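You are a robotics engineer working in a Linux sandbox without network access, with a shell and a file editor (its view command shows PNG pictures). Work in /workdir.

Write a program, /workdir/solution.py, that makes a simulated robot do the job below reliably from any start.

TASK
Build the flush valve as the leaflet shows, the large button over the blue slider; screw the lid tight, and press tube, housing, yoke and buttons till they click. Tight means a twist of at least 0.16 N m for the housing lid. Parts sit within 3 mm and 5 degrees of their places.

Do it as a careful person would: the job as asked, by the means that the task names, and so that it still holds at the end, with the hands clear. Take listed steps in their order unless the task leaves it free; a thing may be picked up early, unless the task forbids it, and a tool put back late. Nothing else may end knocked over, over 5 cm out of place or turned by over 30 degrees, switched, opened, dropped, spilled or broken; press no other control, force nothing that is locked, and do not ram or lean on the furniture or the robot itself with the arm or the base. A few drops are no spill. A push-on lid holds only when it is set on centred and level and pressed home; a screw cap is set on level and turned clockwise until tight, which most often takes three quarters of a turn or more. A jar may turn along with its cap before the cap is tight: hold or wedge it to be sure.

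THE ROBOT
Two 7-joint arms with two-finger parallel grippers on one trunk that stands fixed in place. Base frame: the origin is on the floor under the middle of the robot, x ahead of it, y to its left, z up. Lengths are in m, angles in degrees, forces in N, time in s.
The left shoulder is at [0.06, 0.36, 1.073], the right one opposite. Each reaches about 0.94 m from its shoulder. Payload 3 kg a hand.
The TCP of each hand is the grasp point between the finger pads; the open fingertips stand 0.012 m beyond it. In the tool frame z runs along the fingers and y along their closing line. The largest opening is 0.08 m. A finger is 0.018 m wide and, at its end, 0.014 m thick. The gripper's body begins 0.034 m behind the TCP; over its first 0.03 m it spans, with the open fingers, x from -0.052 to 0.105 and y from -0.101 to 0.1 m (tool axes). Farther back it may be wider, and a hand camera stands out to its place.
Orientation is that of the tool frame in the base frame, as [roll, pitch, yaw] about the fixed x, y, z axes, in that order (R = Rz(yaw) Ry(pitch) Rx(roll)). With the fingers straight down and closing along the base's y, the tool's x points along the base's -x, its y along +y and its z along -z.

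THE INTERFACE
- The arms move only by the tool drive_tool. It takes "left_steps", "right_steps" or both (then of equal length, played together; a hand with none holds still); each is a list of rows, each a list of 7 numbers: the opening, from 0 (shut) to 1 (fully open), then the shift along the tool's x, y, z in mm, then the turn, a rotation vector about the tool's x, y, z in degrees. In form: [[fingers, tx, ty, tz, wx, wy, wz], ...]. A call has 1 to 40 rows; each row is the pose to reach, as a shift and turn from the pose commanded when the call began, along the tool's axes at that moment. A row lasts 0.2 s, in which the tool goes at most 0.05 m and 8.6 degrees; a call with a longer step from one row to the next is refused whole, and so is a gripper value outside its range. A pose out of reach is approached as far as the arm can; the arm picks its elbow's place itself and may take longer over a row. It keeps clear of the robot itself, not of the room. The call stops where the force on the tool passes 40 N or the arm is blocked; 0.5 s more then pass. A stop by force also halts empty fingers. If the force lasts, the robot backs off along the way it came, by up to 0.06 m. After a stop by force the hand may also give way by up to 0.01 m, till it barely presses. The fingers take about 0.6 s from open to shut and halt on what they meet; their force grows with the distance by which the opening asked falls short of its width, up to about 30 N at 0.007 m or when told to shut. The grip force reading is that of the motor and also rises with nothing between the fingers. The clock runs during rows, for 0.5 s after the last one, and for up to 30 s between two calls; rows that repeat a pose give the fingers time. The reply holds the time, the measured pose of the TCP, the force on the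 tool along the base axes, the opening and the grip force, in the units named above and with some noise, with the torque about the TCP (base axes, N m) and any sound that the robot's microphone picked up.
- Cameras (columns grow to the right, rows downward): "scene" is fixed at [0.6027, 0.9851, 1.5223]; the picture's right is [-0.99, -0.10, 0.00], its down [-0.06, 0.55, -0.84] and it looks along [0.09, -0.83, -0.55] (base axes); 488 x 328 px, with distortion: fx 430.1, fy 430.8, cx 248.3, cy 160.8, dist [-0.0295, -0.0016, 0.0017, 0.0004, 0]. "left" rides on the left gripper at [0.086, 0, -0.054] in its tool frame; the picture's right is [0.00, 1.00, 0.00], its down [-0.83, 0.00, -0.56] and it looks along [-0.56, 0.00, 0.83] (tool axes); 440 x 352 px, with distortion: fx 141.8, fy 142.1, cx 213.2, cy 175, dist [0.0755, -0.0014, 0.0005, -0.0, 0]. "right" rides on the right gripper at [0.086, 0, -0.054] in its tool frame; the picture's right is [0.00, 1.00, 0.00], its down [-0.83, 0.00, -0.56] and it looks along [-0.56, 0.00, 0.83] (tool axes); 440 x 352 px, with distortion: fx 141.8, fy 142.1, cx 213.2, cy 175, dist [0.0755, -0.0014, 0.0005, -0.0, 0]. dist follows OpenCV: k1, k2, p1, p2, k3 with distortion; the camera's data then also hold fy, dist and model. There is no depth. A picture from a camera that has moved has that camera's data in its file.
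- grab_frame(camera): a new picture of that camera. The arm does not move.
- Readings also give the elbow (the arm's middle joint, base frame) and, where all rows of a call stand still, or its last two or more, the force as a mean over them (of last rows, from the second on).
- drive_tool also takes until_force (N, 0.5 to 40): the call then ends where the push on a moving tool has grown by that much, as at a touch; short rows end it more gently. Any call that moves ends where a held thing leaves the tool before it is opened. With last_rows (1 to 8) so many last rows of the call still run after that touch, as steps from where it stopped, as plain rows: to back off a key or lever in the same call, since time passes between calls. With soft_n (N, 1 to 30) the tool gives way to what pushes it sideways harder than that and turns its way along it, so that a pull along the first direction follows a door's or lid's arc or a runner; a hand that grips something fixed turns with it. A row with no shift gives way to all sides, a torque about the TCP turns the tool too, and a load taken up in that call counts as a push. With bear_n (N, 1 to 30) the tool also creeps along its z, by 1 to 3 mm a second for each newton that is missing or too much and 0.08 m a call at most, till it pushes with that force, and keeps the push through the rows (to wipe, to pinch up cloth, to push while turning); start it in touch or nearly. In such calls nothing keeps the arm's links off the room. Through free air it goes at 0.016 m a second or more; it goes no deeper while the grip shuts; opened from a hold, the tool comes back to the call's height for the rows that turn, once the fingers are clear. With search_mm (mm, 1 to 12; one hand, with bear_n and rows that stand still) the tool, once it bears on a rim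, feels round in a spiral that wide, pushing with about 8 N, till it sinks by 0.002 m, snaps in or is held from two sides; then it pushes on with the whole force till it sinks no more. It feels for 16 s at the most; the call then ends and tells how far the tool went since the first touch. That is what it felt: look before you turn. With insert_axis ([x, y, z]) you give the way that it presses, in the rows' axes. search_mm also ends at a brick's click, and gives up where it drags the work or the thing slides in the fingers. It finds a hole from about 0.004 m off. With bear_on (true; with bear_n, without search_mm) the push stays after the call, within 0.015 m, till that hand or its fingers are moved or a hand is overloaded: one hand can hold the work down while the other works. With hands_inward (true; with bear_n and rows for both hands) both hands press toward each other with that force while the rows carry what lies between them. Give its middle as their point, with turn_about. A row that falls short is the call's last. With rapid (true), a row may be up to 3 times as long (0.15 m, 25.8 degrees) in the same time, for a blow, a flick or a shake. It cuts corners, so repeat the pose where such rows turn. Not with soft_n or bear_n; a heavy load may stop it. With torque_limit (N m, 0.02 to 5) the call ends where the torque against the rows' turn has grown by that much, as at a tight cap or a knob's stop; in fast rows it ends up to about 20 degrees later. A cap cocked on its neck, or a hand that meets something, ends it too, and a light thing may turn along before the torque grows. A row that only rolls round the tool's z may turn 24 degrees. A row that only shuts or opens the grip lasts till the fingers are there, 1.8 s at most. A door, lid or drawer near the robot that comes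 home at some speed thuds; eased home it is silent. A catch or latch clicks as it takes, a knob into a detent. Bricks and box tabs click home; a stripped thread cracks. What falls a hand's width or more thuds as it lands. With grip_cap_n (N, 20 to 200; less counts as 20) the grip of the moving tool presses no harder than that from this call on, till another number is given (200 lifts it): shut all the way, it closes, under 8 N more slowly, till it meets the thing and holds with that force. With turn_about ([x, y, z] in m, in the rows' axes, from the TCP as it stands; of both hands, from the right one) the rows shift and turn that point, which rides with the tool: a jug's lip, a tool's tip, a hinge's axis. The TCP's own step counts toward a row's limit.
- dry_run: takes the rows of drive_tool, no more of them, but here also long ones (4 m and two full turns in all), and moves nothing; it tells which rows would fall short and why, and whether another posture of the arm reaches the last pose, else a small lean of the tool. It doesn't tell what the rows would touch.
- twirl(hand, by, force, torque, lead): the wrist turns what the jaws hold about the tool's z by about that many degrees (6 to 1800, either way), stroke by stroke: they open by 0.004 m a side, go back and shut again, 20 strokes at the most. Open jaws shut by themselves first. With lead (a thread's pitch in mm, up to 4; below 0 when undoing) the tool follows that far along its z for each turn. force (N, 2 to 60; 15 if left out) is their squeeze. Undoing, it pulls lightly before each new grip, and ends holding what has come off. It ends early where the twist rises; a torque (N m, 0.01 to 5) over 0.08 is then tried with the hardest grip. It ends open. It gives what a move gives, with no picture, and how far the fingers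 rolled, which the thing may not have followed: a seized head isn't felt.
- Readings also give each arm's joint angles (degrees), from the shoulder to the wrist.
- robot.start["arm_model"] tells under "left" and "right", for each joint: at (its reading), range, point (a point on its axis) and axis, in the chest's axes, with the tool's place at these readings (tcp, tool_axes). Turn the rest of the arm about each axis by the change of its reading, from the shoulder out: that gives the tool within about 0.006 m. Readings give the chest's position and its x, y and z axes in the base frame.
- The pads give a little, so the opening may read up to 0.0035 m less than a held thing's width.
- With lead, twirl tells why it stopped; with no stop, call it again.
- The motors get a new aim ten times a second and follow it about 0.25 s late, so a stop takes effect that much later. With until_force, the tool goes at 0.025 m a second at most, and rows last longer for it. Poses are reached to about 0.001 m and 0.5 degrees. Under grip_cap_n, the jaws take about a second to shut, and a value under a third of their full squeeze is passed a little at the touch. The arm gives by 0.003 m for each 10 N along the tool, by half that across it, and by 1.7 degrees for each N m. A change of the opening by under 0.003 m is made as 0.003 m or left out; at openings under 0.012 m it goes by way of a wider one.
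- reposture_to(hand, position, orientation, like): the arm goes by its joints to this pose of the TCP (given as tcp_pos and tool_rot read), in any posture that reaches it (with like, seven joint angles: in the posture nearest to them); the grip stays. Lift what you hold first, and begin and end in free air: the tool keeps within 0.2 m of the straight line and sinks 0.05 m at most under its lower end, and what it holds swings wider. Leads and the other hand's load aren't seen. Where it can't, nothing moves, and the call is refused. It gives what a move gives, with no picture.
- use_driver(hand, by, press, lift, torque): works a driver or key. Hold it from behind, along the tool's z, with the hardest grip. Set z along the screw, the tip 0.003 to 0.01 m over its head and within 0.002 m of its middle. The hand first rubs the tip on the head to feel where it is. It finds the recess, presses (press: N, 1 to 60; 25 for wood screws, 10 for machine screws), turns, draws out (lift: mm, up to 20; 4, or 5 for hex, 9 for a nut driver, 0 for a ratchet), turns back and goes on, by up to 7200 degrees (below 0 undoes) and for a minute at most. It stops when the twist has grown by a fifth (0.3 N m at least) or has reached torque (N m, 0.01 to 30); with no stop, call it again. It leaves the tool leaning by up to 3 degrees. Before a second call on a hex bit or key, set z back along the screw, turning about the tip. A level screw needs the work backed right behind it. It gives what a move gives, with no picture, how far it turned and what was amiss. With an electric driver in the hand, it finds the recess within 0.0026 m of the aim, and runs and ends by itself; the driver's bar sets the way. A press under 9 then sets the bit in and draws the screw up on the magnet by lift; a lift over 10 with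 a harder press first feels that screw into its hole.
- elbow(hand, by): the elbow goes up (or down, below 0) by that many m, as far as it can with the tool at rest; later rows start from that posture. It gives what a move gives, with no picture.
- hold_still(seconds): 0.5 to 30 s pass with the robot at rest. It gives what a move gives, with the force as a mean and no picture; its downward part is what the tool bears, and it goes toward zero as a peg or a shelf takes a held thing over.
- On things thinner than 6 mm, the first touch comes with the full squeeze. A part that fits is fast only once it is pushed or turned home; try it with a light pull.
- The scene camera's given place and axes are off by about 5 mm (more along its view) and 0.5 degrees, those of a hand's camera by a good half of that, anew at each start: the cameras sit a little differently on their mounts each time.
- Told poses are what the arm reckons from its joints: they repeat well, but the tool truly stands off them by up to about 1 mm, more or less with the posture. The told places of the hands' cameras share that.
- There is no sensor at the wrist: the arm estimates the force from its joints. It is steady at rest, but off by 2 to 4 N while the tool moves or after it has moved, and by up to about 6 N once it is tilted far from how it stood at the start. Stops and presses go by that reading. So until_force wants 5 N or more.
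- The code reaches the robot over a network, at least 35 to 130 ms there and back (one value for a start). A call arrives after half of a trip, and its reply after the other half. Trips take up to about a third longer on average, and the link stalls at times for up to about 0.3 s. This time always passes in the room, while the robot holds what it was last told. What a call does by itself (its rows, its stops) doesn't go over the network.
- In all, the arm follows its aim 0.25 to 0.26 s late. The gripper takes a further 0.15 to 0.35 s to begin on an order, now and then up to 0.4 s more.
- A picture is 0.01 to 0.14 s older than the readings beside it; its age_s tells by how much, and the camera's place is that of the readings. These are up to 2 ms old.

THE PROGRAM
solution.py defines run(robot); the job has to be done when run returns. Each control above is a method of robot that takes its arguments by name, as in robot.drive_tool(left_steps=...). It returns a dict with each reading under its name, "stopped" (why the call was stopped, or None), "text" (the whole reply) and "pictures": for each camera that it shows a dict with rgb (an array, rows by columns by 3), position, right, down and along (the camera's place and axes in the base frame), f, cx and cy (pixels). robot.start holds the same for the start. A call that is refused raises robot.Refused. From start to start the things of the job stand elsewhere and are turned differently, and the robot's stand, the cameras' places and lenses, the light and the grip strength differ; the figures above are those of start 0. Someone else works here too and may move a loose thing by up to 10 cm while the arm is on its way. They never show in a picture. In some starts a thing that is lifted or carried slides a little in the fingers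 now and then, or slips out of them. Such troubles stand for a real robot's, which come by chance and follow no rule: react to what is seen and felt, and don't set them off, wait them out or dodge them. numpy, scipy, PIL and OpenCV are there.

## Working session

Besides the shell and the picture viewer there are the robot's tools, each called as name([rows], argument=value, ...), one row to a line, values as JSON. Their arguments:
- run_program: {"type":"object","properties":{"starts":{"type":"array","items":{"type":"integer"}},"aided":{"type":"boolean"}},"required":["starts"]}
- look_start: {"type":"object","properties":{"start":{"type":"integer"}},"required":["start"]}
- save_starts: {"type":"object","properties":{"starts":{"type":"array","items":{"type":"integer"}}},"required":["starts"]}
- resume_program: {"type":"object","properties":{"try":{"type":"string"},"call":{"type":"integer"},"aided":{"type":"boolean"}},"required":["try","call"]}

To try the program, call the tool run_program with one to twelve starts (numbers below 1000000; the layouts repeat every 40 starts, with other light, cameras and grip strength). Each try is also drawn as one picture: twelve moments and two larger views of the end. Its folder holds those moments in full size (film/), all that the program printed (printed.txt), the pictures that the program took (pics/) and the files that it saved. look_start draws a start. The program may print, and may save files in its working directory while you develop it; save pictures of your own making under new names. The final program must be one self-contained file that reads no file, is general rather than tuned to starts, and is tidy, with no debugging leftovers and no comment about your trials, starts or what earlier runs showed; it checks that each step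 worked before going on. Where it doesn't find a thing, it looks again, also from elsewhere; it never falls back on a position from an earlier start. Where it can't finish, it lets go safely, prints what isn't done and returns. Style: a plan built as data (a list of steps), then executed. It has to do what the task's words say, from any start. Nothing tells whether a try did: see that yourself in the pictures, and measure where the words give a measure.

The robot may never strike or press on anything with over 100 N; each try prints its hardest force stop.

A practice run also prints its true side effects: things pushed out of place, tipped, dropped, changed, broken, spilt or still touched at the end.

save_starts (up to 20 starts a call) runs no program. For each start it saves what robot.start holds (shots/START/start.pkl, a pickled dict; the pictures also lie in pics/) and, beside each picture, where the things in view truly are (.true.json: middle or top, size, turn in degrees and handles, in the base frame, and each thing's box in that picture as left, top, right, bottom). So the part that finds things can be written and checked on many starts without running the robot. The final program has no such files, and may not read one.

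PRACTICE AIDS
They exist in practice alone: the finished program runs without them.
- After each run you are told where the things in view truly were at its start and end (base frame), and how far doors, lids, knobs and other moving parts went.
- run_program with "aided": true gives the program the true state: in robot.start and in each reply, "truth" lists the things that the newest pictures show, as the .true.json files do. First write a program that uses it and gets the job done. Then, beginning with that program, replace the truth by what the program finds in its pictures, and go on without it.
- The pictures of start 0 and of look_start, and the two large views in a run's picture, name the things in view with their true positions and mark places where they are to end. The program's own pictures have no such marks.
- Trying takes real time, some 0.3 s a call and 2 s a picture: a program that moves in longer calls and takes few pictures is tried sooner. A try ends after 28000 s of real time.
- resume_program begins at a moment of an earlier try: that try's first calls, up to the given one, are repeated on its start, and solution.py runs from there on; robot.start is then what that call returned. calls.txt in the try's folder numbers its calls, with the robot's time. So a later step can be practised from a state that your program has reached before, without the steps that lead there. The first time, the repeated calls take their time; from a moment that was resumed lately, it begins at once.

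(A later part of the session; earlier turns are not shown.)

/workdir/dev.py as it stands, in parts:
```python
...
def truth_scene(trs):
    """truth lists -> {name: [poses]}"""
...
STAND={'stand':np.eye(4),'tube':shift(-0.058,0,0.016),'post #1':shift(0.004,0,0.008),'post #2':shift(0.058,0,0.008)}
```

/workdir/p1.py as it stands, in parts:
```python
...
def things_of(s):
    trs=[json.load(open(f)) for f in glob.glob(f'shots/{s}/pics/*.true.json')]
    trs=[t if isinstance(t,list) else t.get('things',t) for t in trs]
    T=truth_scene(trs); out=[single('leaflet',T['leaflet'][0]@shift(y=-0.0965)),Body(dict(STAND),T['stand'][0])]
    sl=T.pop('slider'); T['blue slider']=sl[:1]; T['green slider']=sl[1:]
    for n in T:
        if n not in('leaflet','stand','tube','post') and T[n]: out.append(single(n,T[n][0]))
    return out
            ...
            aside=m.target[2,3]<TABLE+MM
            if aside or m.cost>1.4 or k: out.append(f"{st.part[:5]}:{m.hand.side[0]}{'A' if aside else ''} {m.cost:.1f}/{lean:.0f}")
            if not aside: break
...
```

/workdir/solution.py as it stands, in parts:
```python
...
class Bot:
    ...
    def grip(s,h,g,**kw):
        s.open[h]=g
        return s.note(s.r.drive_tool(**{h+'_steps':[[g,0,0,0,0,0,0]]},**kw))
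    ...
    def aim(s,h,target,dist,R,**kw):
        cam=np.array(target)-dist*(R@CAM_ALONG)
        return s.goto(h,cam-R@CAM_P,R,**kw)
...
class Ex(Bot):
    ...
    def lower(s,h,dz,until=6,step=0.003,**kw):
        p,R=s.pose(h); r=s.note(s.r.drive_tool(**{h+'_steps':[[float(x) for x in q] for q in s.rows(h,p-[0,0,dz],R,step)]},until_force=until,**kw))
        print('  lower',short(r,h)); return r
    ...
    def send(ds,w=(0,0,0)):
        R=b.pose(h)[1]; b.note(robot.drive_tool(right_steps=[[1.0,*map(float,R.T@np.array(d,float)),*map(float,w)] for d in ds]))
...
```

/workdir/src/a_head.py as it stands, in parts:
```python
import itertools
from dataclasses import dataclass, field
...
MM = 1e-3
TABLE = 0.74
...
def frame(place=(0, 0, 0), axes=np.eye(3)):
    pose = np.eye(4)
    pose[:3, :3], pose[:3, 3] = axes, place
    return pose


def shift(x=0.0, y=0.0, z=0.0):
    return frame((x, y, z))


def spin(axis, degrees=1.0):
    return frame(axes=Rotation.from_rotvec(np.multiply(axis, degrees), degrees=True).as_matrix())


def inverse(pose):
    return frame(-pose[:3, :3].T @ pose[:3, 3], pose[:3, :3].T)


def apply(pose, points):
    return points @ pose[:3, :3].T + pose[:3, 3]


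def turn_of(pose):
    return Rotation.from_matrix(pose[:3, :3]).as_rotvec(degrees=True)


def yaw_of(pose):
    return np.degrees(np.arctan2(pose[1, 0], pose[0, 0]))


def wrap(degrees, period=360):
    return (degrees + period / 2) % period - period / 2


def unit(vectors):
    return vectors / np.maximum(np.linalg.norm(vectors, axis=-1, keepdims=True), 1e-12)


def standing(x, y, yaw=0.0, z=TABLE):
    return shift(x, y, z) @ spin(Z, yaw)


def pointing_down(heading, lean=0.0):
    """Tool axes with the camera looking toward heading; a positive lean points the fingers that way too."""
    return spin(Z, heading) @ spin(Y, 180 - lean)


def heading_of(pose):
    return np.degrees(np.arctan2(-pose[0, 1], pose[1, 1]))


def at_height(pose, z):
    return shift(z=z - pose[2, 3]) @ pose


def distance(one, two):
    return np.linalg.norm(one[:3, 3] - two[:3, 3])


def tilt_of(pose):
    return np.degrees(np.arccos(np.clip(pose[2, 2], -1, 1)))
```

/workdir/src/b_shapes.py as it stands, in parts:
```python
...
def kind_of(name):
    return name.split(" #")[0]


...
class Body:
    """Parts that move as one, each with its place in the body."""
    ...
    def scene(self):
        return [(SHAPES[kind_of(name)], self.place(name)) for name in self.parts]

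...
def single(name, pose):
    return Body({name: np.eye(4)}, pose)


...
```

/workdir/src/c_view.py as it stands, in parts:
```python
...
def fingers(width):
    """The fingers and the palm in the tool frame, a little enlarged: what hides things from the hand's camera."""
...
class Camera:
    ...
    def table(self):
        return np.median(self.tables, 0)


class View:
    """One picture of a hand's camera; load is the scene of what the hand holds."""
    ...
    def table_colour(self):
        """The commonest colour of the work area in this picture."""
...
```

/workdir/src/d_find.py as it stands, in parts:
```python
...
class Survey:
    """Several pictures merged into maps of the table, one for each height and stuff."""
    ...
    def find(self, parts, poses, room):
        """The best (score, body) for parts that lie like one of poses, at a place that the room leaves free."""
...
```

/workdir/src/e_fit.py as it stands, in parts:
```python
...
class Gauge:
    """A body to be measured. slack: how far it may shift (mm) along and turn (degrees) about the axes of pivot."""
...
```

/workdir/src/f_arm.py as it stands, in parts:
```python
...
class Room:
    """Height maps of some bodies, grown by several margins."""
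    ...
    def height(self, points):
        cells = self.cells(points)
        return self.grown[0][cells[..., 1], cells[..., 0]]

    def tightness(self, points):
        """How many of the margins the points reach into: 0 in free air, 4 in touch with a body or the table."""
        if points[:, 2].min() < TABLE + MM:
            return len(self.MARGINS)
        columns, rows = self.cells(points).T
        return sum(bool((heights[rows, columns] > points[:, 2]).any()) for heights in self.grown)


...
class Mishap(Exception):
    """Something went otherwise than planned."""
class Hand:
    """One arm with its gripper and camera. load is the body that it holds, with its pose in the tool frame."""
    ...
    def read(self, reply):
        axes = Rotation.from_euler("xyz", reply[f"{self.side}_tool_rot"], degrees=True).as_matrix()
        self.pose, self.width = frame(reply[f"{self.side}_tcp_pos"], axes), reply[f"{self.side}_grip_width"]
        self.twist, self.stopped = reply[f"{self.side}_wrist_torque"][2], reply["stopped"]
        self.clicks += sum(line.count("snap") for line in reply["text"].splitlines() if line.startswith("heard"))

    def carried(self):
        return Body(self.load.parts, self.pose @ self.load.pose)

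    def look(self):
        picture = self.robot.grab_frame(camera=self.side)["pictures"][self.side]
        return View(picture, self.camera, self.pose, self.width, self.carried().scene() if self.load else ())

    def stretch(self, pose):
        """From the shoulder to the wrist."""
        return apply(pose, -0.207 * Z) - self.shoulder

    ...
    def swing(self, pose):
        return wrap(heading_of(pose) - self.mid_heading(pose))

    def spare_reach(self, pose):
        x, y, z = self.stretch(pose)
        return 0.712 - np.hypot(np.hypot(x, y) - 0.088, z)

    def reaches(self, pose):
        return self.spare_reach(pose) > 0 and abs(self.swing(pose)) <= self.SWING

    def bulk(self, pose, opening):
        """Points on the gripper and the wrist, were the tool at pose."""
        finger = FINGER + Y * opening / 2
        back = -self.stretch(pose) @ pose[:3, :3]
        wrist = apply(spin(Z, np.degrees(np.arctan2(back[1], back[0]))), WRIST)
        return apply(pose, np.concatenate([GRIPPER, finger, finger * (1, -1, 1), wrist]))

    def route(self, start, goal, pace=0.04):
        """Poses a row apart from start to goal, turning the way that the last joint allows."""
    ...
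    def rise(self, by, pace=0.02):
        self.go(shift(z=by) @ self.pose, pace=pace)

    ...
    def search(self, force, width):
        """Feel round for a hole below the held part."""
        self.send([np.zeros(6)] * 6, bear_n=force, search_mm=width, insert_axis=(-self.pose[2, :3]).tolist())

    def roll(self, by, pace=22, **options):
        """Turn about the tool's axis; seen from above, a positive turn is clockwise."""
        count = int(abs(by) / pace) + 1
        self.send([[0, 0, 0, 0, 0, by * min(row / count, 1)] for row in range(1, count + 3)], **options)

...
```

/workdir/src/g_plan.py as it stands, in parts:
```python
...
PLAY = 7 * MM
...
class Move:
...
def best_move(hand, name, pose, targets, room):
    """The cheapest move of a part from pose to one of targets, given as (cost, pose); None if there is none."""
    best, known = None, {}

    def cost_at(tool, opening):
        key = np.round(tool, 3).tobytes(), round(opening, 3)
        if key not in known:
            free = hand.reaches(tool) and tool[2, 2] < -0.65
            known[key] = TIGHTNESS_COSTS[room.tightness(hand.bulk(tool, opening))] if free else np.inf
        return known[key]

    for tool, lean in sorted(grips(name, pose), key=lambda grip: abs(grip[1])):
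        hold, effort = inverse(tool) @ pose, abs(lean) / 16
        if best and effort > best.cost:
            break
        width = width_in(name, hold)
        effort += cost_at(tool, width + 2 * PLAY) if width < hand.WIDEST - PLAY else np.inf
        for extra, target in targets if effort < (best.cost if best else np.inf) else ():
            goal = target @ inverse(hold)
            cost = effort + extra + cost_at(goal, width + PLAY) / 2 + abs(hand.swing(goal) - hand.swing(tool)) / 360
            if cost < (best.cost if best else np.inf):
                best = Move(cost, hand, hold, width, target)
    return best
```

```bash
cd /workdir; ls shots/0 shots/0/pics; python3 - <<'E'
import json,glob
for f in glob.glob('/workdir/shots/0/**/*.true.json',recursive=True): d=json.load(open(f)); print(f,type(d),str(d)[:300])
E
```

```text
shots/0:
pics
start.pkl

shots/0/pics:
000_left.json
000_left.png
000_left.true.json
000_right.json
000_right.png
000_right.true.json
000_scene.json
000_scene.png
000_scene.true.json
/workdir/shots/0/pics/000_scene.true.json <class 'dict'> {'time_s': 0.0, 'things': [{'name': 'valve seat', 'centre': [0.743, -0.057, 0.761], 'size': [0.088, 0.088, 0.043], 'yaw': -54.0, 'tilt': 0, 'foot_top_z': [0.74, 0.783], 'box': [222, 174, 252, 200]}, {'name': 'valve seal', 'centre': [0.625, -0.062, 0.748], 'size': [0.048, 0.048, 0.016], 'yaw': -127.0
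/workdir/shots/0/pics/000_right.true.json <class 'dict'> {'time_s': 0.0, 'things': [{'name': 'valve seat', 'centre': [0.743, -0.057, 0.761], 'size': [0.088, 0.088, 0.043], 'yaw': -54.0, 'tilt': 0, 'foot_top_z': [0.74, 0.783], 'box': [285, 205, 320, 233]}, {'name': 'valve seal', 'centre': [0.625, -0.062, 0.748], 'size': [0.048, 0.048, 0.016], 'yaw': -127.0
/workdir/shots/0/pics/000_left.true.json <class 'dict'> {'time_s': 0.0, 'things': [{'name': 'valve seat', 'centre': [0.743, -0.057, 0.761], 'size': [0.088, 0.088, 0.043], 'yaw': -54.0, 'tilt': 0, 'foot_top_z': [0.74, 0.783], 'box': [140, 173, 171, 199]}, {'name': 'valve seal', 'centre': [0.625, -0.062, 0.748], 'size': [0.048, 0.048, 0.016], 'yaw': -127.0
```

```bash
cd /workdir; python3 - <<'E'
s=open('p1.py').read()
s=s.replace("T=truth_scene(trs); out=[single('leaflet',T['leaflet'][0]@shift(y=-0.0965)),Body(dict(STAND),T['stand'][0])]","T=truth_scene(trs); out=[single('leaflet',T['leaflet'][0]@shift(y=-0.0965)) if 'leaflet' in T else single('leaflet',standing(0.9,0,-90)),Body(dict(STAND),T['stand'][0])]")
open('p1.py','w').write(s)
s=open('dev.py').read()
s=s[:s.index("STAND={")]
open('dev.py','w').write(s)
E
python3 p1.py 0 40
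```

```text
0 11.5 float:lA 3.2/0 | float:rA 3.0/0 | float:rA 3.0/0 | housi:r 2.7/24 | lid:lA 3.6/0 | lid:r 1.0/0 | post :rA 3.5/0 | post :rA 3.0/0 | post :rA 3.0/0 | post :rA 3.3/0 | post :rA 3.0/0 | post :rA 3.0/0 | blue :rA 3.0/0 | blue :rA 3.0/0 | blue :rA 3.0/0 | green:rA 3.0/0 | green:rA 3.0/0 | green:rA 3.0/0 | large:lA 3.1/0 | large:rA 3.0/0 | large:rA 3.0/0 | small:rA 3.1/0 | small:rA 3.0/0 | small:rA 3.0/0
1 9.2 float:lA 3.2/0 | float:rA 3.0/0 | float:rA 3.0/0 | lid:lA 3.6/0 | lid:r 1.0/0 | post :r 2.5/16 | post :rA 3.8/8 | post :rA 3.0/0 | post :rA 3.0/0 | blue :lA 3.1/0 | blue :rA 3.0/0 | blue :rA 3.0/0 | green:rA 3.0/0 | green:rA 3.0/0 | green:rA 3.0/0 | large:rA 3.1/0 | large:rA 3.0/0 | large:rA 3.0/0 | small:rA 3.8/0 | small:rA 3.0/0 | small:rA 3.0/0
2 10.9 seal:rA 4.9/24 | seal:r 1.0/0 | float:lA 3.3/0 | float:rA 3.0/0 | float:rA 3.0/0 | lid:lA 3.5/0 | lid:r 1.0/0 | post :rA 3.4/0 | post :rA 3.0/0 | post :rA 3.0/0 | post :rA 3.3/0 | post :rA 3.0/0 | post :rA 3.0/0 | blue :rA 5.3/24 | blue :rA 3.0/0 | blue :rA 3.0/0 | green:rA 3.1/0 | green:rA 3.0/0 | green:rA 3.0/0 | large:rA 5.5/-24 | large:rA 3.0/0 | large:rA 3.0/0 | small:rA 3.0/0 | small:rA 3.0/0 | small:rA 3.0/0
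3 8.9 float:rA 3.0/0 | float:rA 3.0/0 | float:rA 3.0/0 | housi:r 2.1/16 | lid:lA 3.6/0 | lid:r 1.0/0 | post :r 2.0/-16 | post :r 2.0/16 | blue :rA 5.2/0 | blue :rA 3.0/0 | blue :rA 3.0/0 | green:rA 3.1/0 | green:rA 3.0/0 | green:rA 3.0/0 | large:FAIL | small:rA 3.0/0 | small:rA 3.0/0 | small:rA 3.0/0Traceback (most recent call last):
  File "/workdir/p1.py", line 15, in <module>
    job=Job(R0(L(f'shots/{s}/start.pkl'))); job.things=things_of(s); out=[]; t=time.time()
                                                       ~~~~~~~~~^^^
  File "/workdir/p1.py", line 9, in things_of
    T=truth_scene(trs); out=[single('leaflet',T['leaflet'][0]@shift(y=-0.0965)) if 'leaflet' in T else single('leaflet',standing(0.9,0,-90)),Body(dict(STAND),T['stand'][0])]
                                                                                                                                                              ~^^^^^^^^^
KeyError: 'stand'
```

```bash
cd /workdir; python3 - <<'E'
s=open('src/g_plan.py').read()
s=s.replace("cost_at(goal, width + PLAY) / 2 +","cost_at(goal, width + PLAY) / 8 +")
open('src/g_plan.py','w').write(s)
s=open('p1.py').read()
s=s.replace("    T=truth_scene(trs); out","""    T=truth_scene(trs)
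    if 'stand' not in T: T['stand']=[standing(0.85,-0.3,-90)]; print('no stand')
    out""").replace("m.cost>1.4","m.cost>2.2")
open('p1.py','w').write(s)
E
python3 p1.py 0 20 > tmp/o1 & python3 p1.py 20 40 > tmp/o2; wait; cat tmp/o1 tmp/o2
```

```text
0 1.3 lid:lA 3.6/0 | lid:r 0.3/0
1 1.2 lid:lA 3.6/0 | lid:r 0.3/0
2 1.3 seal:r 2.5/16 | lid:r 3.1/-45 | blue :rA 5.3/24 | blue :r 1.0/0 | large:r 3.6/8
3 1.1 lid:lA 3.6/0 | lid:r 0.3/0 | blue :r 3.1/0 | large:FAIL
no stand
4 0.6 lid:r 2.3/-32
5 1.2 lid:r 3.1/-45
6 0.8 
no stand
7 1.7 housi:r 2.6/24 | lid:r 3.1/-45 | green:r 3.1/0
no stand
8 1.4 lid:lA 3.6/0 | lid:r 0.3/0
no stand
9 0.8 housi:r 2.6/24
10 1.4 lid:lA 3.6/0 | lid:r 0.3/0 | yoke:r 2.5/0
11 1.7 housi:r 3.6/-45 | lid:r 3.1/-45
12 1.4 housi:r 2.7/24 | lid:lA 3.7/0 | lid:r 0.3/0
13 1.0 blue :rA 5.4/24 | blue :r 1.0/0
14 1.2 lid:lA 3.7/0 | lid:r 0.3/0 | green:r 2.6/16
15 1.3 lid:r 3.1/-45 | small:rA 5.9/-8 | small:r 1.1/0
16 1.4 housi:r 3.6/45 | lid:r 2.3/-32 | blue :r 3.1/0
17 0.9 blue :r 3.0/0
18 1.1 housi:r 3.1/45
19 1.3 lid:r 3.1/-45 | yoke:r 8.2/0
no stand
20 1.0 small:rA 11.1/0 | small:r 1.1/0
no stand
21 1.4 lid:r 3.1/-45 | blue :rA 6.9/24 | blue :r 1.1/0 | green:r 2.6/16 | small:FAIL
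22 1.4 housi:r 3.1/45 | lid:r 3.1/-45
no stand
23 0.6 housi:r 2.5/24 | lid:r 2.3/-32
24 0.9 blue :rA 5.9/32 | blue :r 1.0/0 | green:r 3.1/24
25 1.2 lid:lA 3.5/0 | lid:r 0.3/0
26 0.8 lid:r 2.3/-32 | large:FAIL
27 1.0 lid:r 2.3/-32 | green:r 3.0/0
28 1.0 small:rA 3.5/0 | small:r 1.6/-8
no stand
29 1.9 float:lA 3.4/0 | float:r 1.0/0 | lid:lA 3.7/0 | lid:r 0.3/0
30 1.0 seal:r 2.5/16
31 1.5 lid:lA 3.5/0 | lid:r 0.3/0
no stand
32 0.9 housi:r 2.7/24 | large:rA 5.4/32 | large:r 1.1/0
33 0.9 housi:r 2.6/24 | large:r 3.1/0
no stand
34 1.6 housi:lA 4.2/8 | housi:r 0.3/0 | blue :rA 3.1/0 | blue :r 1.0/0
35 1.0 blue :lA 3.3/0 | blue :r 1.1/0
36 1.7 float:r 2.5/24 | housi:r 3.1/32 | lid:lA 3.7/0 | lid:r 0.3/0 | blue :lA 3.2/0 | blue :r 1.0/0
37 0.8 housi:r 2.4/32 | lid:r 2.3/-32
no stand
38 1.5 lid:lA 3.7/0 | lid:r 0.3/0 | blue :rA 3.1/0 | blue :r 1.1/0
39 0.9 housi:r 3.1/45 | lid:r 2.3/-32 | green:r 2.5/16
```

```bash
cd /workdir; cat > src/g_plan.py <<'E'


# ---------------------------------------------------------------- what is where, and how to move it

@dataclass(frozen=True)
class Handling:
    """How a part is taken. Heights and widths are in mm, turns in degrees."""
    height: float           # of the TCP over the part's foot
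    every: int = 90         # the jaws fit after each such turn about the part's axis
    alike: int = 180        # the part is the same after such a turn
    squeeze: float = 0      # the opening that holds it


@dataclass(frozen=True)
class Fitting:
    """Where a part goes. Lengths are in mm."""
    part: str
    on: str                 # the part that it is placed by
    place: tuple            # x and z of its foot from the foot of that one
    mouth: float            # this far over its place it enters
    press: float = 0        # the force (N) that makes it click
    drop: float = 0         # this far over its place it is let go, to slide home on its guide

    @property
    def pose(self):
        return shift(self.place[0] * MM, 0, self.place[1] * MM)


@dataclass
class Move:
    """A way for a hand to bring a part to a target; hold is the part's pose in the tool frame."""
    cost: float
    hand: Hand
    hold: np.ndarray
    target: np.ndarray


ROUND = 15
HANDLING = {"seal": Handling(18.5, ROUND, ROUND, squeeze=25), "tube": Handling(79, ROUND, ROUND),
            "float": Handling(30, ROUND, ROUND), "housing": Handling(72, ROUND), "lid": Handling(15, ROUND, ROUND),
            "post": Handling(70, alike=90), "blue slider": Handling(24), "green slider": Handling(24),
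            "yoke": Handling(17, 180, 360), "large button": Handling(22.5), "small button": Handling(22.5)}
LEANS = (0, -8, 8, -16, 16, -24, 24, -32, 32, -45, 45)
TIGHTNESS_COSTS = (0, 0.5, 2, 8, np.inf)
DETOUR = 3
PLAY = 7 * MM


def handling_of(name):
    return HANDLING[kind_of(name)]


def is_round(name):
    return kind_of(name) in HANDLING and handling_of(name).alike == ROUND


def width_in(name, hold):
    """How wide a part is between the finger pads."""
    points = single(name, hold).points()
    between = (np.abs(points[:, 0]) < 10 * MM) & (points[:, 2] < 12 * MM)
    return 2 * np.abs(points[between, 1]).max() if between.any() else Hand.WIDEST


def cheapest(moves):
    return min((move for move in moves if move and move.cost < np.inf), key=lambda move: move.cost, default=None)


class Planner:
    """Weighs the ways in which a hand can move a part through a room. Targets are (extra cost, pose) pairs."""

    def __init__(self, hand, name, room):
        self.hand, self.name, self.room, self.known = hand, name, room, {}

    def crowding(self, tool, opening):
        key = tuple(np.round(np.append(tool, opening), 3))
        if key not in self.known:
            able = self.hand.reaches(tool) and tool[2, 2] < -0.65
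            self.known[key] = TIGHTNESS_COSTS[self.room.tightness(self.hand.bulk(tool, opening))] if able else np.inf
        return self.known[key]

    def grips(self, pose, lean):
        """Tool poses that take the part with level jaws."""
        handling = handling_of(self.name)
        for turn in range(0, 360, handling.every):
            jaws = pose @ spin(Z, turn)
            if abs(jaws[2, 1]) < 0.2:
                tool = frame(apply(pose, Z * handling.height * MM)) @ pointing_down(heading_of(jaws), lean)
                yield shift(z=max(0, TABLE + 2 * MM - apply(tool, FINGER)[:, 2].min())) @ tool

    def placing(self, tool, hold, targets, cost=0.0):
        """The cheapest move with the part in hand."""
        opening, moves = width_in(self.name, hold) + PLAY, []
        for extra, target in targets:
            goal = target @ inverse(hold)
            turn = abs(self.hand.swing(goal) - self.hand.swing(tool))
            moves.append(Move(cost + extra + self.crowding(goal, opening) / 8 + turn / 360, self.hand, hold, target))
        return cheapest(moves)

    def moving(self, pose, targets):
        """The cheapest move of the part from pose."""
        best = None
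        for lean in LEANS:
            for tool in self.grips(pose, lean):
                hold, cost, limit = inverse(tool) @ pose, (abs(lean) / 16) ** 1.5, best.cost if best else np.inf
                width = width_in(self.name, hold)
                if cost < limit and width < Hand.WIDEST - PLAY:
                    cost += self.crowding(tool, width + 2 * PLAY)
                    if cost < limit:
                        best = cheapest([best, self.placing(tool, hold, targets, cost)])
        return best


class Bench:
    """The bodies on the table."""

    def __init__(self):
        self.bodies = []

    def body_of(self, name):
        return next(body for body in self.bodies if name in body.parts)

    @property
    def valve(self):
        return self.body_of("seat")

    def pose_of(self, name):
        return self.body_of(name).place(name)

    def without(self, *names):
        return [Body({name: place for name, place in body.parts.items() if name not in names}, body.pose)
                for body in self.bodies]

    def detach(self, name):
        body = self.body_of(name)
        part = single(name, body.pose @ body.parts.pop(name))
        self.bodies = [each for each in self.bodies if each.parts]
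        return part

    def attach(self, name, on, place):
        self.detach(name)
        self.valve.parts[name] = self.valve.parts[on] @ place

    def measure(self, views, gauges, **options):
        names = [name for gauge in gauges for name in gauge.body.parts]
        fit(views, gauges, [item for body in self.without("leaflet", *names) for item in body.scene()], **options)

    def targets(self, step):
        """Where a part may be let go on the valve."""
        alike, place = handling_of(step.part).alike, self.pose_of(step.on) @ step.pose @ shift(z=step.drop * MM)
        return [(float(turn == alike == 180), place @ spin(Z, turn)) for turn in range(0, 360, alike)]

    def free_spot(self, part, hands, also=()):
        """Targets on the table, near a part, with room all round and in reach of the hands."""
        room = Room([*self.without(*part.parts), *also])
        grid = np.stack(np.meshgrid(np.arange(0.4, 1, 0.01), np.arange(-0.7, 0.5, 0.01), [TABLE]), -1)[:, :, 0]
        low, tall = (ndimage.distance_transform_edt(room.height(grid) <= TABLE + height) * 0.01 for height in (0, 0.05))
        radius = np.linalg.norm(Body(part.parts, np.eye(4)).points()[:, :2], axis=1).max()
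        cost = (np.maximum(radius + 0.045 - low, 0) / 0.01 + np.maximum(0.125 - tall, 0) / 0.03
                + np.linalg.norm(grid - part.pose[:3, 3], axis=-1) / 0.3)
        for hand in hands:
            cost[np.linalg.norm((grid - hand.shoulder)[..., :2], axis=-1) > 0.78] = np.inf
        cost[(grid[..., 0] < 0.53 + radius) | (np.abs(grid[..., 1]) > 0.5) | (low < radius + 0.015)] = np.inf
        x, y, _ = grid[np.unravel_index(cost.argmin(), cost.shape)]
        return [(DETOUR + cost.min(), standing(x, y, yaw)) for yaw in range(0, 360, ROUND)]

    def move(self, hand, name, targets):
        return Planner(hand, name, Room(self.without(name))).moving(self.pose_of(name), targets)
E
cat > src/h_job.py <<'E'


# ---------------------------------------------------------------- the job

class Lost(Mishap):
    """A part is not where it was thought to be."""

    def __init__(self, part):
        super().__init__(f"the {part} is not where it was")
        self.part = part


STAND = {"stand": np.eye(4), "tube": shift(-58 * MM, 0, 16 * MM),
         "post #1": shift(4 * MM, 0, 8 * MM), "post #2": shift(58 * MM, 0, 8 * MM)}
# What stands on the table, large things first, with the turns to try; 0 is square to the robot.
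LAYOUT = [({"leaflet foot": np.eye(4)}, range(-35, 36, 5)), (STAND, range(-180, 180, 6))] + [
    ({name: np.eye(4)}, turns) for name, turns in (
        ("seat", range(-45, 45, 10)), ("housing", range(-90, 90, 10)), ("yoke", range(-90, 90, 8)),
        ("lid", [0]), ("float", [0]), ("seal", [0]),
        ("blue slider", range(-90, 90, 15)), ("green slider", range(-90, 90, 15)),
        ("large button", range(-90, 90, 15)), ("small button", range(-90, 90, 15)))]
LOOKOUTS = {"left": [(0.70, 0.15)], "right": [(0.70, -0.10), (0.72, -0.33)]}
SEEN = 0.35


def on_table(body):
    return Gauge(body, (10, 10, 0, 0, 0, 0 if all(map(is_round, body.parts)) else 10))


def top_of(*bodies):
    return max(body.points()[:, 2].max() for body in bodies)


class Job:
    def __init__(self, robot):
        self.left, self.right, self.bench = Hand(robot, "left"), Hand(robot, "right"), Bench()

    # ---- getting about

    def travel(self, hand, goal):
        """Rise, go across clear of everything, and come down to goal."""
        room, start = Room(self.bench.bodies), hand.pose
        load = hand.load.points()[::2] if hand.load else np.zeros((0, 3))
        for z in np.arange(max(start[2, 3], goal[2, 3]), 1.2, 0.01):
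            up, over = at_height(start, z), at_height(goal, z)
            if z > 1.05 or not any(
                    room.tightness(np.vstack([hand.bulk(pose, max(hand.width, hand.opening)), apply(pose, load)]))
                    for pose in [up, *hand.route(up, over, 0.02)]):
                break
        hand.go(up, over, goal)

    def park(self, hand):
        goal = shift(0.38, 0.4 * hand.sign, 1.05) @ pointing_down(0)
        if distance(hand.pose, goal) > 0.01:
            self.travel(hand, goal)

    def use(self, hand):
        self.park(self.left if hand is self.right else self.right)
        return hand

    def circle(self, hand, x, y, z, count=3):
        """Pictures from all round, with the tool upright at this place or as near as it gets."""
        room, tool = Room(self.bench.bodies), shift(x, y, z) @ pointing_down(0)
        while hand.spare_reach(tool) < 0:
            tool = frame(-0.01 * unit(hand.stretch(tool) * (1, 1, 0))) @ tool
        while tool[2, 3] < 1.05 and any(room.tightness(hand.bulk(tool @ spin(Z, turn), hand.opening))
                                        for turn in range(0, 360, 15)):
            tool = shift(z=0.01) @ tool
        turn = np.copysign(360 / count, hand.swing(hand.pose))
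        self.travel(self.use(hand), tool @ spin(Z, hand.swing(tool) - turn * (count - 1) / 2))
        views = [hand.look()]
        for _ in range(count - 1):
            hand.roll(turn)
            views.append(hand.look())
        return views

    # ---- looking

    def sweep(self):
        views = [view for hand in (self.left, self.right) for x, y in LOOKOUTS[hand.side]
                 for view in self.circle(hand, x, y, 0.95, 4)]
        for view in views:
            view.camera.tables.append(view.table_colour())
        return views

    def refresh(self, name, views, **options):
        """Measure anew where the body stands that this part belongs to."""
        gauge = on_table(self.bench.body_of(name))
        self.bench.measure(views, [gauge], **options)
        if max(gauge.support.values()) < SEEN:
            raise Lost(name)

    def relocate(self, name):
        """Look for a part round its last place, then all over the table."""
        body = self.bench.body_of(name)
        near, room = body.pose[:2, 3], Room(self.bench.without(*body.parts))
        far = self.right.spare_reach(body.pose @ pointing_down(0)) < -0.1 and near[1] > 0 and not self.right.load
        turns = [0] if all(map(is_round, body.parts)) else range(-180, 180, 10)
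        for wide in (False, True):
            views = self.sweep() if wide else self.circle(self.left if far else self.right, *near, 0.97, 4)
            maps = Survey(views) if wide else Survey(views, near - 0.2, near + 0.2)
            score, found = maps.find(body.parts, [standing(0, 0, turn) for turn in turns], room)
            gauge = on_table(found)
            self.bench.measure(views, [gauge])
            if score > 0.25 and max(gauge.support.values()) > SEEN:
                body.pose = found.pose
                return
        raise Lost(name)

    def check_load(self, hand, view):
        """Measure how the part sits in the fingers."""
        name, = hand.load.parts
        if hand.width < 3 * MM:
            self.bench.bodies.append(hand.carried())
            hand.load = None
            raise Lost(name)
        gauge = Gauge(hand.carried(), (1, 0.2, 0.5, 0.2, 1, 0), hand.pose)
        self.bench.measure([view], [gauge], reaches=(3, 2, 1.5, 1.5))
        if not handling_of(name).squeeze:
            hand.load.pose = inverse(hand.pose) @ gauge.body.pose

    # ---- handling

    def take(self, name, move):
        hand, planned = self.use(move.hand), self.bench.pose_of(name)
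        width, squeeze = width_in(name, move.hold), handling_of(name).squeeze * MM
        hand.opening = min(width + 2 * PLAY, hand.WIDEST)
        tool = planned @ inverse(move.hold)
        for clearance in (0.08, 0.025):
            self.travel(hand, at_height(tool, top_of(single(name, planned)) + clearance))
            self.refresh(name, [hand.look()])
            if distance(self.bench.pose_of(name), planned) > 8 * MM:
                raise Mishap(f"the {name} has moved")
            tool = self.bench.pose_of(name) @ inverse(move.hold)
        hand.go(at_height(tool, hand.pose[2, 3]))
        hand.lower(tool[2, 3], 8, pace=4 * MM)
        if hand.pose[2, 3] > tool[2, 3] + 2.5 * MM:
            hand.rise(0.04)
            raise Mishap(f"the hand met something on its way down to the {name}")
        hand.grip(squeeze)
        if not squeeze and abs(hand.width - width) > 3.5 * MM:
            hand.grip(width + 2 * PLAY)
            hand.rise(0.04)
            raise Mishap(f"the {name} was not gripped as meant")
        off = inverse(hand.pose) @ tool
        hand.load = self.bench.detach(name)
        hand.load.pose = shift(off[0, 3], 0, off[2, 3]) @ spin(Y, turn_of(off)[1]) @ move.hold
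        self.check_load(hand, hand.look())
        hand.rise(0.03, pace=0.01)

    def release(self, hand):
        part = hand.carried()
        hand.grip(hand.width + PLAY + (PLAY if handling_of(*part.parts).squeeze else 0))
        hand.load = None
        self.bench.bodies.append(part)
        hand.rise(max(top_of(part) + 0.025 - hand.pose[2, 3], 0.02), pace=0.01)
        return part

    def set_down(self, hand, target):
        self.travel(hand, shift(z=0.02) @ target @ inverse(hand.load.pose))
        self.check_load(hand, hand.look())
        hand.lower(hand.pose[2, 3] + TABLE - hand.carried().points()[:, 2].min() - 2 * MM, 6)
        part = self.release(hand)
        part.pose = standing(*part.pose[:2, 3], yaw_of(part.pose))

    def way_aside(self, name, also=()):
        """The cheapest move of a part to a spot where the right hand takes it easily."""
        part = single(name, self.bench.pose_of(name))
        return cheapest(self.bench.move(hand, name, self.bench.free_spot(part, (hand, self.right), also))
                        for hand in (self.right, self.left))

    def fetch(self, step):
        """Get a part into the right hand, by way of a free spot if that is better."""
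        for _ in range(3):
            move = self.bench.move(self.right, step.part, self.bench.targets(step))
            aside = None if move and move.cost < DETOUR else self.way_aside(step.part)
            best = cheapest([move, aside])
            if not best:
                break
            self.take(step.part, best)
            if best is move:
                return
            self.set_down(best.hand, best.target)
        raise Mishap(f"there is no way to take the {step.part}")

    def insert(self, step):
        """Put the part that the right hand holds in its place."""
        hand, bench = self.right, self.bench
        move = Planner(hand, step.part, Room(bench.bodies)).placing(hand.pose, hand.load.pose, bench.targets(step))
        if not move:
            self.put_away(hand)
            raise Mishap(f"the {step.part} has to be taken anew")

        def goal(height):
            return shift(z=(height - step.drop) * MM) @ move.target @ inverse(hand.load.pose)

        self.travel(hand, goal(step.mouth + 8))
        view = hand.look()
        self.check_load(hand, view)
        gauge = on_table(Body(bench.valve.parts, bench.valve.pose))
        fit([view], [gauge], hand.carried().scene())
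        hand.aim(goal(step.mouth + 3))
        home = goal(step.drop)[2, 3]
        for width in (3, 5, 0):
            hand.lower(home - (0 if step.drop else 2 * MM), 7)
            if hand.pose[2, 3] < home + 2.5 * MM or not width:
                break
            hand.search(8, width)
        if hand.pose[2, 3] > home + 2.5 * MM:
            hand.go(at_height(hand.pose, goal(step.mouth + 8)[2, 3]), pace=0.01)
            raise Mishap(f"the {step.part} did not go in")
        if step.press:
            hand.lower(home - 0.025, step.press, pace=MM)
        self.release(hand)

    def put_away(self, hand):
        name, = hand.load.parts
        spots = self.bench.free_spot(hand.carried(), (hand, self.right))
        move = Planner(hand, name, Room(self.bench.bodies)).placing(hand.pose, hand.load.pose, spots)
        self.set_down(hand, move.target if move else standing(*spots[0][1][:2, 3], yaw_of(hand.carried().pose)))

    def verify(self, step):
        """See that the part sits in its place, and count it to the valve."""
        bench, name = self.bench, step.part
        valve, part, alike = bench.valve, bench.body_of(name), handling_of(name).alike
        place = step.pose @ spin(Z, alike * round(yaw_of(inverse(bench.pose_of(step.on)) @ part.pose) / alike))
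        part.pose = bench.pose_of(step.on) @ place
        views = self.circle(self.right, *valve.pose[:2, 3], top_of(valve, part) + 0.03)
        whole = Body({**valve.parts, name: valve.parts[step.on] @ place}, valve.pose)
        bench.measure(views, [on_table(whole)], reaches=(5, 4, 3, 2))
        valve.pose, part.pose = whole.pose, whole.place(name)
        gauge = Gauge(part, (2, 2, 2, 1, 1, 0 if is_round(name) else 3))
        bench.measure(views, [on_table(valve), gauge], calibrate=True, reaches=(3, 2, 1.5, 1.5))
        off = inverse(bench.pose_of(step.on) @ place) @ part.pose
        if gauge.support[name] < SEEN:
            raise Lost(name)
        if np.linalg.norm(off[:3, 3]) > 2.5 * MM or np.linalg.norm(turn_of(off)) > 8:
            raise Mishap(f"the {name} does not sit right")
        bench.attach(name, step.on, place @ standing(*off[:2, 3], yaw_of(off), 0))

    # ---- steps

    def survey(self):
        """Find everything on the table, and with that how the cameras sit on the hands."""
        views, bodies = self.sweep(), []
        maps = Survey(views)
        for parts, turns in LAYOUT:
            score, body = maps.find(dict(parts), [standing(0, 0, turn - 90) for turn in turns], Room(bodies))
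            if score < 0.2:
                raise Mishap(f"the {next(iter(parts))} was not found")
            bodies.append(single("leaflet", body.pose) if "leaflet foot" in parts else body)
        self.bench.bodies = bodies
        self.bench.measure(views, [on_table(body) for body in bodies[1:]], calibrate=True)

    def inspect(self):
        valve = self.bench.valve
        self.refresh("seat", self.circle(self.right, *valve.pose[:2, 3], top_of(valve) + 0.03), calibrate=True)

    def make_room(self, steps):
        """Set aside the parts that the growing valve would bar the way to."""
        future = copy.deepcopy(self.bench)
        for step in steps:
            move = future.move(self.right, step.part, future.targets(step))
            near = np.linalg.norm((future.pose_of(step.part) - future.valve.pose)[:2, 3]) < 0.17
            if near and "housing" in future.valve.parts and (not move or move.cost > DETOUR):
                aside = self.way_aside(step.part, [future.valve])
                if aside:
                    self.take(step.part, aside)
                    self.set_down(aside.hand, aside.target)
            future.attach(step.part, step.on, step.pose)

    def install(self, step):
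        if not self.right.load:
            self.fetch(step)
        self.insert(step)
        self.verify(step)

    def tighten(self):
        hand, valve = self.use(self.right), self.bench.valve
        hand.opening = opening = 2 * SHAPES["lid"][0].outer[0] + 2 * PLAY
        for _ in range(8):
            tool = frame(apply(valve.place("lid"), Z * HANDLING["lid"].height * MM)) @ pointing_down(0)
            tool = tool @ spin(Z, hand.swing(tool) - 140)
            hand.go(shift(z=0.03) @ frame(tool[:3, 3]) @ pointing_down(heading_of(hand.pose)))
            hand.roll(hand.swing(hand.pose) - 140)
            hand.go(tool, pace=0.01)
            hand.grip(0)
            hand.send([np.zeros(6)] * 3, bear_n=20, bear_on=True)
            hand.roll(250, pace=8, bear_n=20, bear_on=True, torque_limit=0.17)
            twists = []
            if hand.stopped:
                for _ in range(4):
                    hand.roll(8, pace=3, bear_n=30, bear_on=True)
                    twists.append(hand.twist)
            sunk = (140 - hand.swing(hand.pose)) / 360 * 3 * MM
            hand.send([[0, 0, -6, 0, 0, 0]] * 2)
            hand.grip(opening)
            hand.rise(0.03)
            tight = twists and np.mean(twists[1:]) > 0.18
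            home = valve.parts["housing"][2, 3] + 78 * MM
            valve.parts["lid"] = at_height(valve.parts["lid"], home if tight else max(home, valve.parts["lid"][2, 3] - sunk))
            self.refresh("seat", [hand.look()])
            if tight:
                return
        raise Mishap("the lid did not get tight")

    def attempt(self, action, *details):
        lost = None
        for _ in range(5):
            try:
                if lost:
                    self.relocate(lost)
                getattr(self, action)(*details)
                return True
            except Mishap as mishap:
                print(f"{action}: {mishap}")
                lost = getattr(mishap, "part", None)
        return False

    def finish(self):
        for hand in (self.left, self.right):
            if hand.load:
                self.put_away(hand)
            self.park(hand)


FITTINGS = [
    Fitting("seal", "seat", (0, 34), mouth=9),
    Fitting("tube", "seal", (0, 4), mouth=11, press=26),
    Fitting("float", "tube", (0, 18), mouth=78, drop=18),
    Fitting("housing", "seat", (0, 34), mouth=100, press=30),
    Fitting("lid", "housing", (0, 87), mouth=13),
    Fitting("post #1", "housing", (-40.8, 30), mouth=14.5),
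    Fitting("post #2", "housing", (40.8, 30), mouth=14.5),
    Fitting("blue slider", "housing", (-40.8, 44.5), mouth=65.5, drop=11),
    Fitting("green slider", "housing", (40.8, 44.5), mouth=65.5, drop=11),
    Fitting("yoke", "housing", (0, 102.5), mouth=7.5, press=25),
    Fitting("large button", "yoke", (-12.3, 16.5), mouth=8.3, press=20),
    Fitting("small button", "yoke", (17.8, 16.5), mouth=8.3, press=20),
]
PLAN = [("survey",), ("make_room", FITTINGS), ("inspect",),
        *(("install", step) for step in FITTINGS[:5]), ("tighten",), ("inspect",),
        *(("install", step) for step in FITTINGS[5:])]


def run(robot):
    job = Job(robot)
    for index, step in enumerate(PLAN):
        if not job.attempt(*step):
            print("Not done:", PLAN[index:])
            break
    job.finish()
E
sed -i 's/^import itertools/import copy\nimport itertools/' src/a_head.py
cat > rec.py <<'E'


# ================= development recorder (never part of the final program)
import pickle as _pk, traceback as _tb, time as _time
_LOG = open("trace.txt", "w"); _REC = {"calls": [], "fits": []}; _N = [0]; _TRUTH = {}
def _log(*a): print(*a, file=_LOG, flush=True)
_NAMES={'valve seat':'seat','valve seal':'seal','ring float':'float','guide post':'post','level slider':'slider','lift tube':'tube','valve housing':'housing','housing lid':'lid','button yoke':'yoke','large push button':'large button','small push button':'small button','post stand':'stand'}
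def _r(v, k=1): return np.round(np.asarray(v, float), k).tolist()
class _Robot:
    def __init__(s, robot):
        s.r = robot; s.start = robot.start; s.Refused = robot.Refused
        _REC["start"] = {k: v for k, v in robot.start.items() if k != "pictures"}
    def __getattr__(s, name):
        def call(**kw):
            _N[0] += 1
            rep = getattr(s.r, name)(**kw)
            _REC["calls"].append((name, kw, {k: v for k, v in rep.items() if k != "pictures"}))
            if rep.get("truth") and name == "grab_frame":
                _TRUTH.clear()
                for t in rep["truth"]: _TRUTH.setdefault(_NAMES.get(t["name"]), []).append(t)
            if name == "grab_frame":
                for p in rep["pictures"].values(): p["call"] = _N[0]
            else:
                h = "left" if "left_steps" in kw else "right"; rows = kw.get(h + "_steps", [[0]])
                heard = [l for l in rep["text"].split("\n") if l.startswith("heard") or "went since" in l]
                o = {k: v for k, v in kw.items() if not k.endswith("_steps") and k != "insert_axis"}
                _log(f"   #{_N[0]} t{rep['clock']:.0f} {h[0]} n{len(rows)} {o or ''} p{_r(rep[h+'_tcp_pos'],4)} F{rep[h+'_wrist_force']} Tz{rep[h+'_wrist_torque'][2]} w{rep[h+'_grip_width']} q7 {rep[h+'_joint angles'][6]:.0f} {heard or ''} {(rep['stopped'] or '')[:70]}")
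            return rep
        return call
_view_init = View.__init__
def _vi(self, picture, camera, tool, width, load=()):
    _view_init(self, picture, camera, tool, width, load); self.meta = (picture["call"], tool, width)
View.__init__ = _vi
_fit = fit
def fit(views, gauges, others=(), **kw):
    before = [g.body.pose.copy() for g in gauges]
    rec = dict(views=[(v.meta, v.camera.side, v.camera.error.copy(), v.camera.table, v.camera.certainty) for v in views], kw=kw,
               gauges=[(dict(g.body.parts), g.body.pose.copy(), g.slack, g.pivot.copy()) for g in gauges],
               others=[([k for k, s in SHAPES.items() if s is so][0], p) for so, p in others], truth={k: list(v) for k, v in _TRUTH.items()})
    _fit(views, gauges, others, **kw)
    rec["after"] = [(g.body.pose.copy(), dict(g.support)) for g in gauges]; _REC["fits"].append(rec)
    for g, b in zip(gauges, before):
        names = list(g.body.parts); n = names[-1]; P = g.body.place(n); d = inverse(b) @ g.body.pose; tr = ""
        ts = _TRUTH.get("slider" if "slider" in n else kind_of(n))
        if ts:
            c = apply(P, Z * SHAPES[kind_of(n)][-1].z[1] / 2); t = min(ts, key=lambda t: np.linalg.norm(c - t["centre"]))
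            tr = f"err{_r((c - t['centre']) * 1000)} yaw{wrap(yaw_of(P) - t['yaw']):.0f} tilt{t['tilt']}"
        _log(f"  fit{len(_REC['fits'])-1} v{views[-1].meta[0]}x{len(views)} {names[0]}{'..' + n if len(names) > 1 else ''} at{_r(P[:3,3],4)} {yaw_of(P):.1f} moved{_r((g.body.pose - b)[:3,3]*1000)}{_r(turn_of(d))} sup{[round(float(x),2) for x in g.support.values()]} {tr}")
    if kw.get("calibrate"): c = views[-1].camera; _log("  cam", _r(c.error[:3, 3] * 1000), _r(turn_of(c.error), 2))
def _wrap(name):
    f = getattr(Job, name)
    def g(self, *a, **k):
        d = [x.part if isinstance(x, Fitting) else x if isinstance(x, str) else f"{x.hand.side} cost {x.cost:.1f} lean {tilt_of(x.hold @ spin(Y,180)):.0f}" if isinstance(x, Move) else "" for x in a]
        _log(f"{name.upper()} {' '.join(d)} cpu{_time.process_time():.0f}")
        try: return f(self, *a, **k)
        except Mishap as e:
            if not getattr(e, "told", 0): _log("!!MISHAP", e); e.told = 1
            raise
    setattr(Job, name, g)
for _n in [n for n in "survey inspect make_room tighten take set_down insert verify relocate put_away finish recover".split() if hasattr(Job, n)]: _wrap(_n)
_hand_init = Hand.__init__
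def _hi(self, robot, side): _hand_init(self, robot, side); self.camera.side = side
Hand.__init__ = _hi
_run = run
def run(robot):
    try: _run(_Robot(robot))
    except Exception: _log("!!CRASH", _tb.format_exc()); print(_tb.format_exc()[-600:])
    finally: _pk.dump(_REC, open("rec.pkl", "wb"))
E
cat > build.sh <<'E'
#!/bin/bash
cd /workdir
if [ "$1" = final ]; then cat src/[a-z]_*.py > solution.py; else cat src/[a-z]_*.py rec.py > solution.py; fi
python3 -m py_compile solution.py && python3 -m pyflakes solution.py 2>/dev/null | head; wc -l solution.py
E
chmod +x build.sh; ./build.sh
```

```text
1263 solution.py
```

run_program(starts=[42], aided=true)

```text
start 42: the program ran to its end; ended at 508 s after 270 calls; force stops 0; side effects: none; picture: runs/019_start42/film.png
truly, at the start (base frame, m): valve seat middle [0.687, -0.066, 0.761], turned -89.0 degrees; valve seal middle [0.606, 0.05, 0.748], turned -57.0 degrees; ring float middle [0.69, 0.191, 0.757], turned -74.0 degrees; guide post middle [0.788, -0.308, 0.788], turned -102.0 degrees; level slider middle [0.694, -0.166, 0.752], turned -70.0 degrees; guide post middle [0.776, -0.36, 0.788], turned -102.0 degrees; level slider middle [0.609, -0.202, 0.752], turned -71.0 degrees; lift tube middle [0.801, -0.247, 0.804], turned -102.0 degrees; valve housing middle [0.688, 0.056, 0.785], turned -89.0 degrees; housing lid middle [0.808, 0.183, 0.748], turned -110.0 degrees; button yoke middle [0.598, -0.432, 0.752], turned -87.0 degrees; large push button middle [0.772, -0.112, 0.749], turned -67.0 degrees; small push button middle [0.644, -0.325, 0.749], turned -87.0 degrees
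truly, at the end (base frame, m): valve seat middle [0.717, -0.063, 0.761], turned -155.0 degrees; guide post middle [0.788, -0.308, 0.788], turned -102.0 degrees; level slider middle [0.66, -0.257, 0.752], turned -74.0 degrees; guide post middle [0.776, -0.36, 0.788], turned -102.0 degrees; level slider middle [0.609, -0.202, 0.752], turned -71.0 degrees; lift tube middle [0.716, -0.063, 0.826], turned -154.0 degrees; valve housing middle [0.717, -0.063, 0.819], turned -155.0 degrees; housing lid middle [0.717, -0.063, 0.86], turned 155.0 degrees; button yoke middle [0.598, -0.432, 0.752], turned -87.0 degrees; large push button middle [0.772, -0.112, 0.749], turned -67.0 degrees; small push button middle [0.644, -0.325, 0.749], turned -87.0 degrees
tighten: the right arm did not arrive (None)
tighten: the right arm did not arrive (None)
tighten: the right arm did not arrive (None)
tighten: the right arm did not arrive (None)
tighten: the right arm did not arrive (None)
Not done: [('tighten',), ('inspect',), ('install', Fitting(part='post #1', on='housing', place=(-40.8, 30), mouth=14.5, press=0, drop=0)), ('install', Fitting(part='post #2', on='housing', place=(40.8, 30), mouth=14.5, press=0, drop=0)), ('install', Fitting(part='blue slider', on='housing', place=(-40.8, 44.5), mouth=65.5, press=0, drop=11)), ('install', Fitting(part='green slider', on='housing', place=(40.8, 44.5), mouth=65.5, press=0, drop=11)), ('install', Fitting(part='yoke', on='housing', place=(0, 102.5), mouth=7.5, press=25, drop=0)), ('install', Fitting(part='large button', on='yoke', place=(-12.3, 16.5), mouth=8.3, press=20, drop=0)), ('install', Fitting(part='small button', on='yoke', place=(17.8, 16.5), mouth=8.3, press=20, drop=0))]
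```

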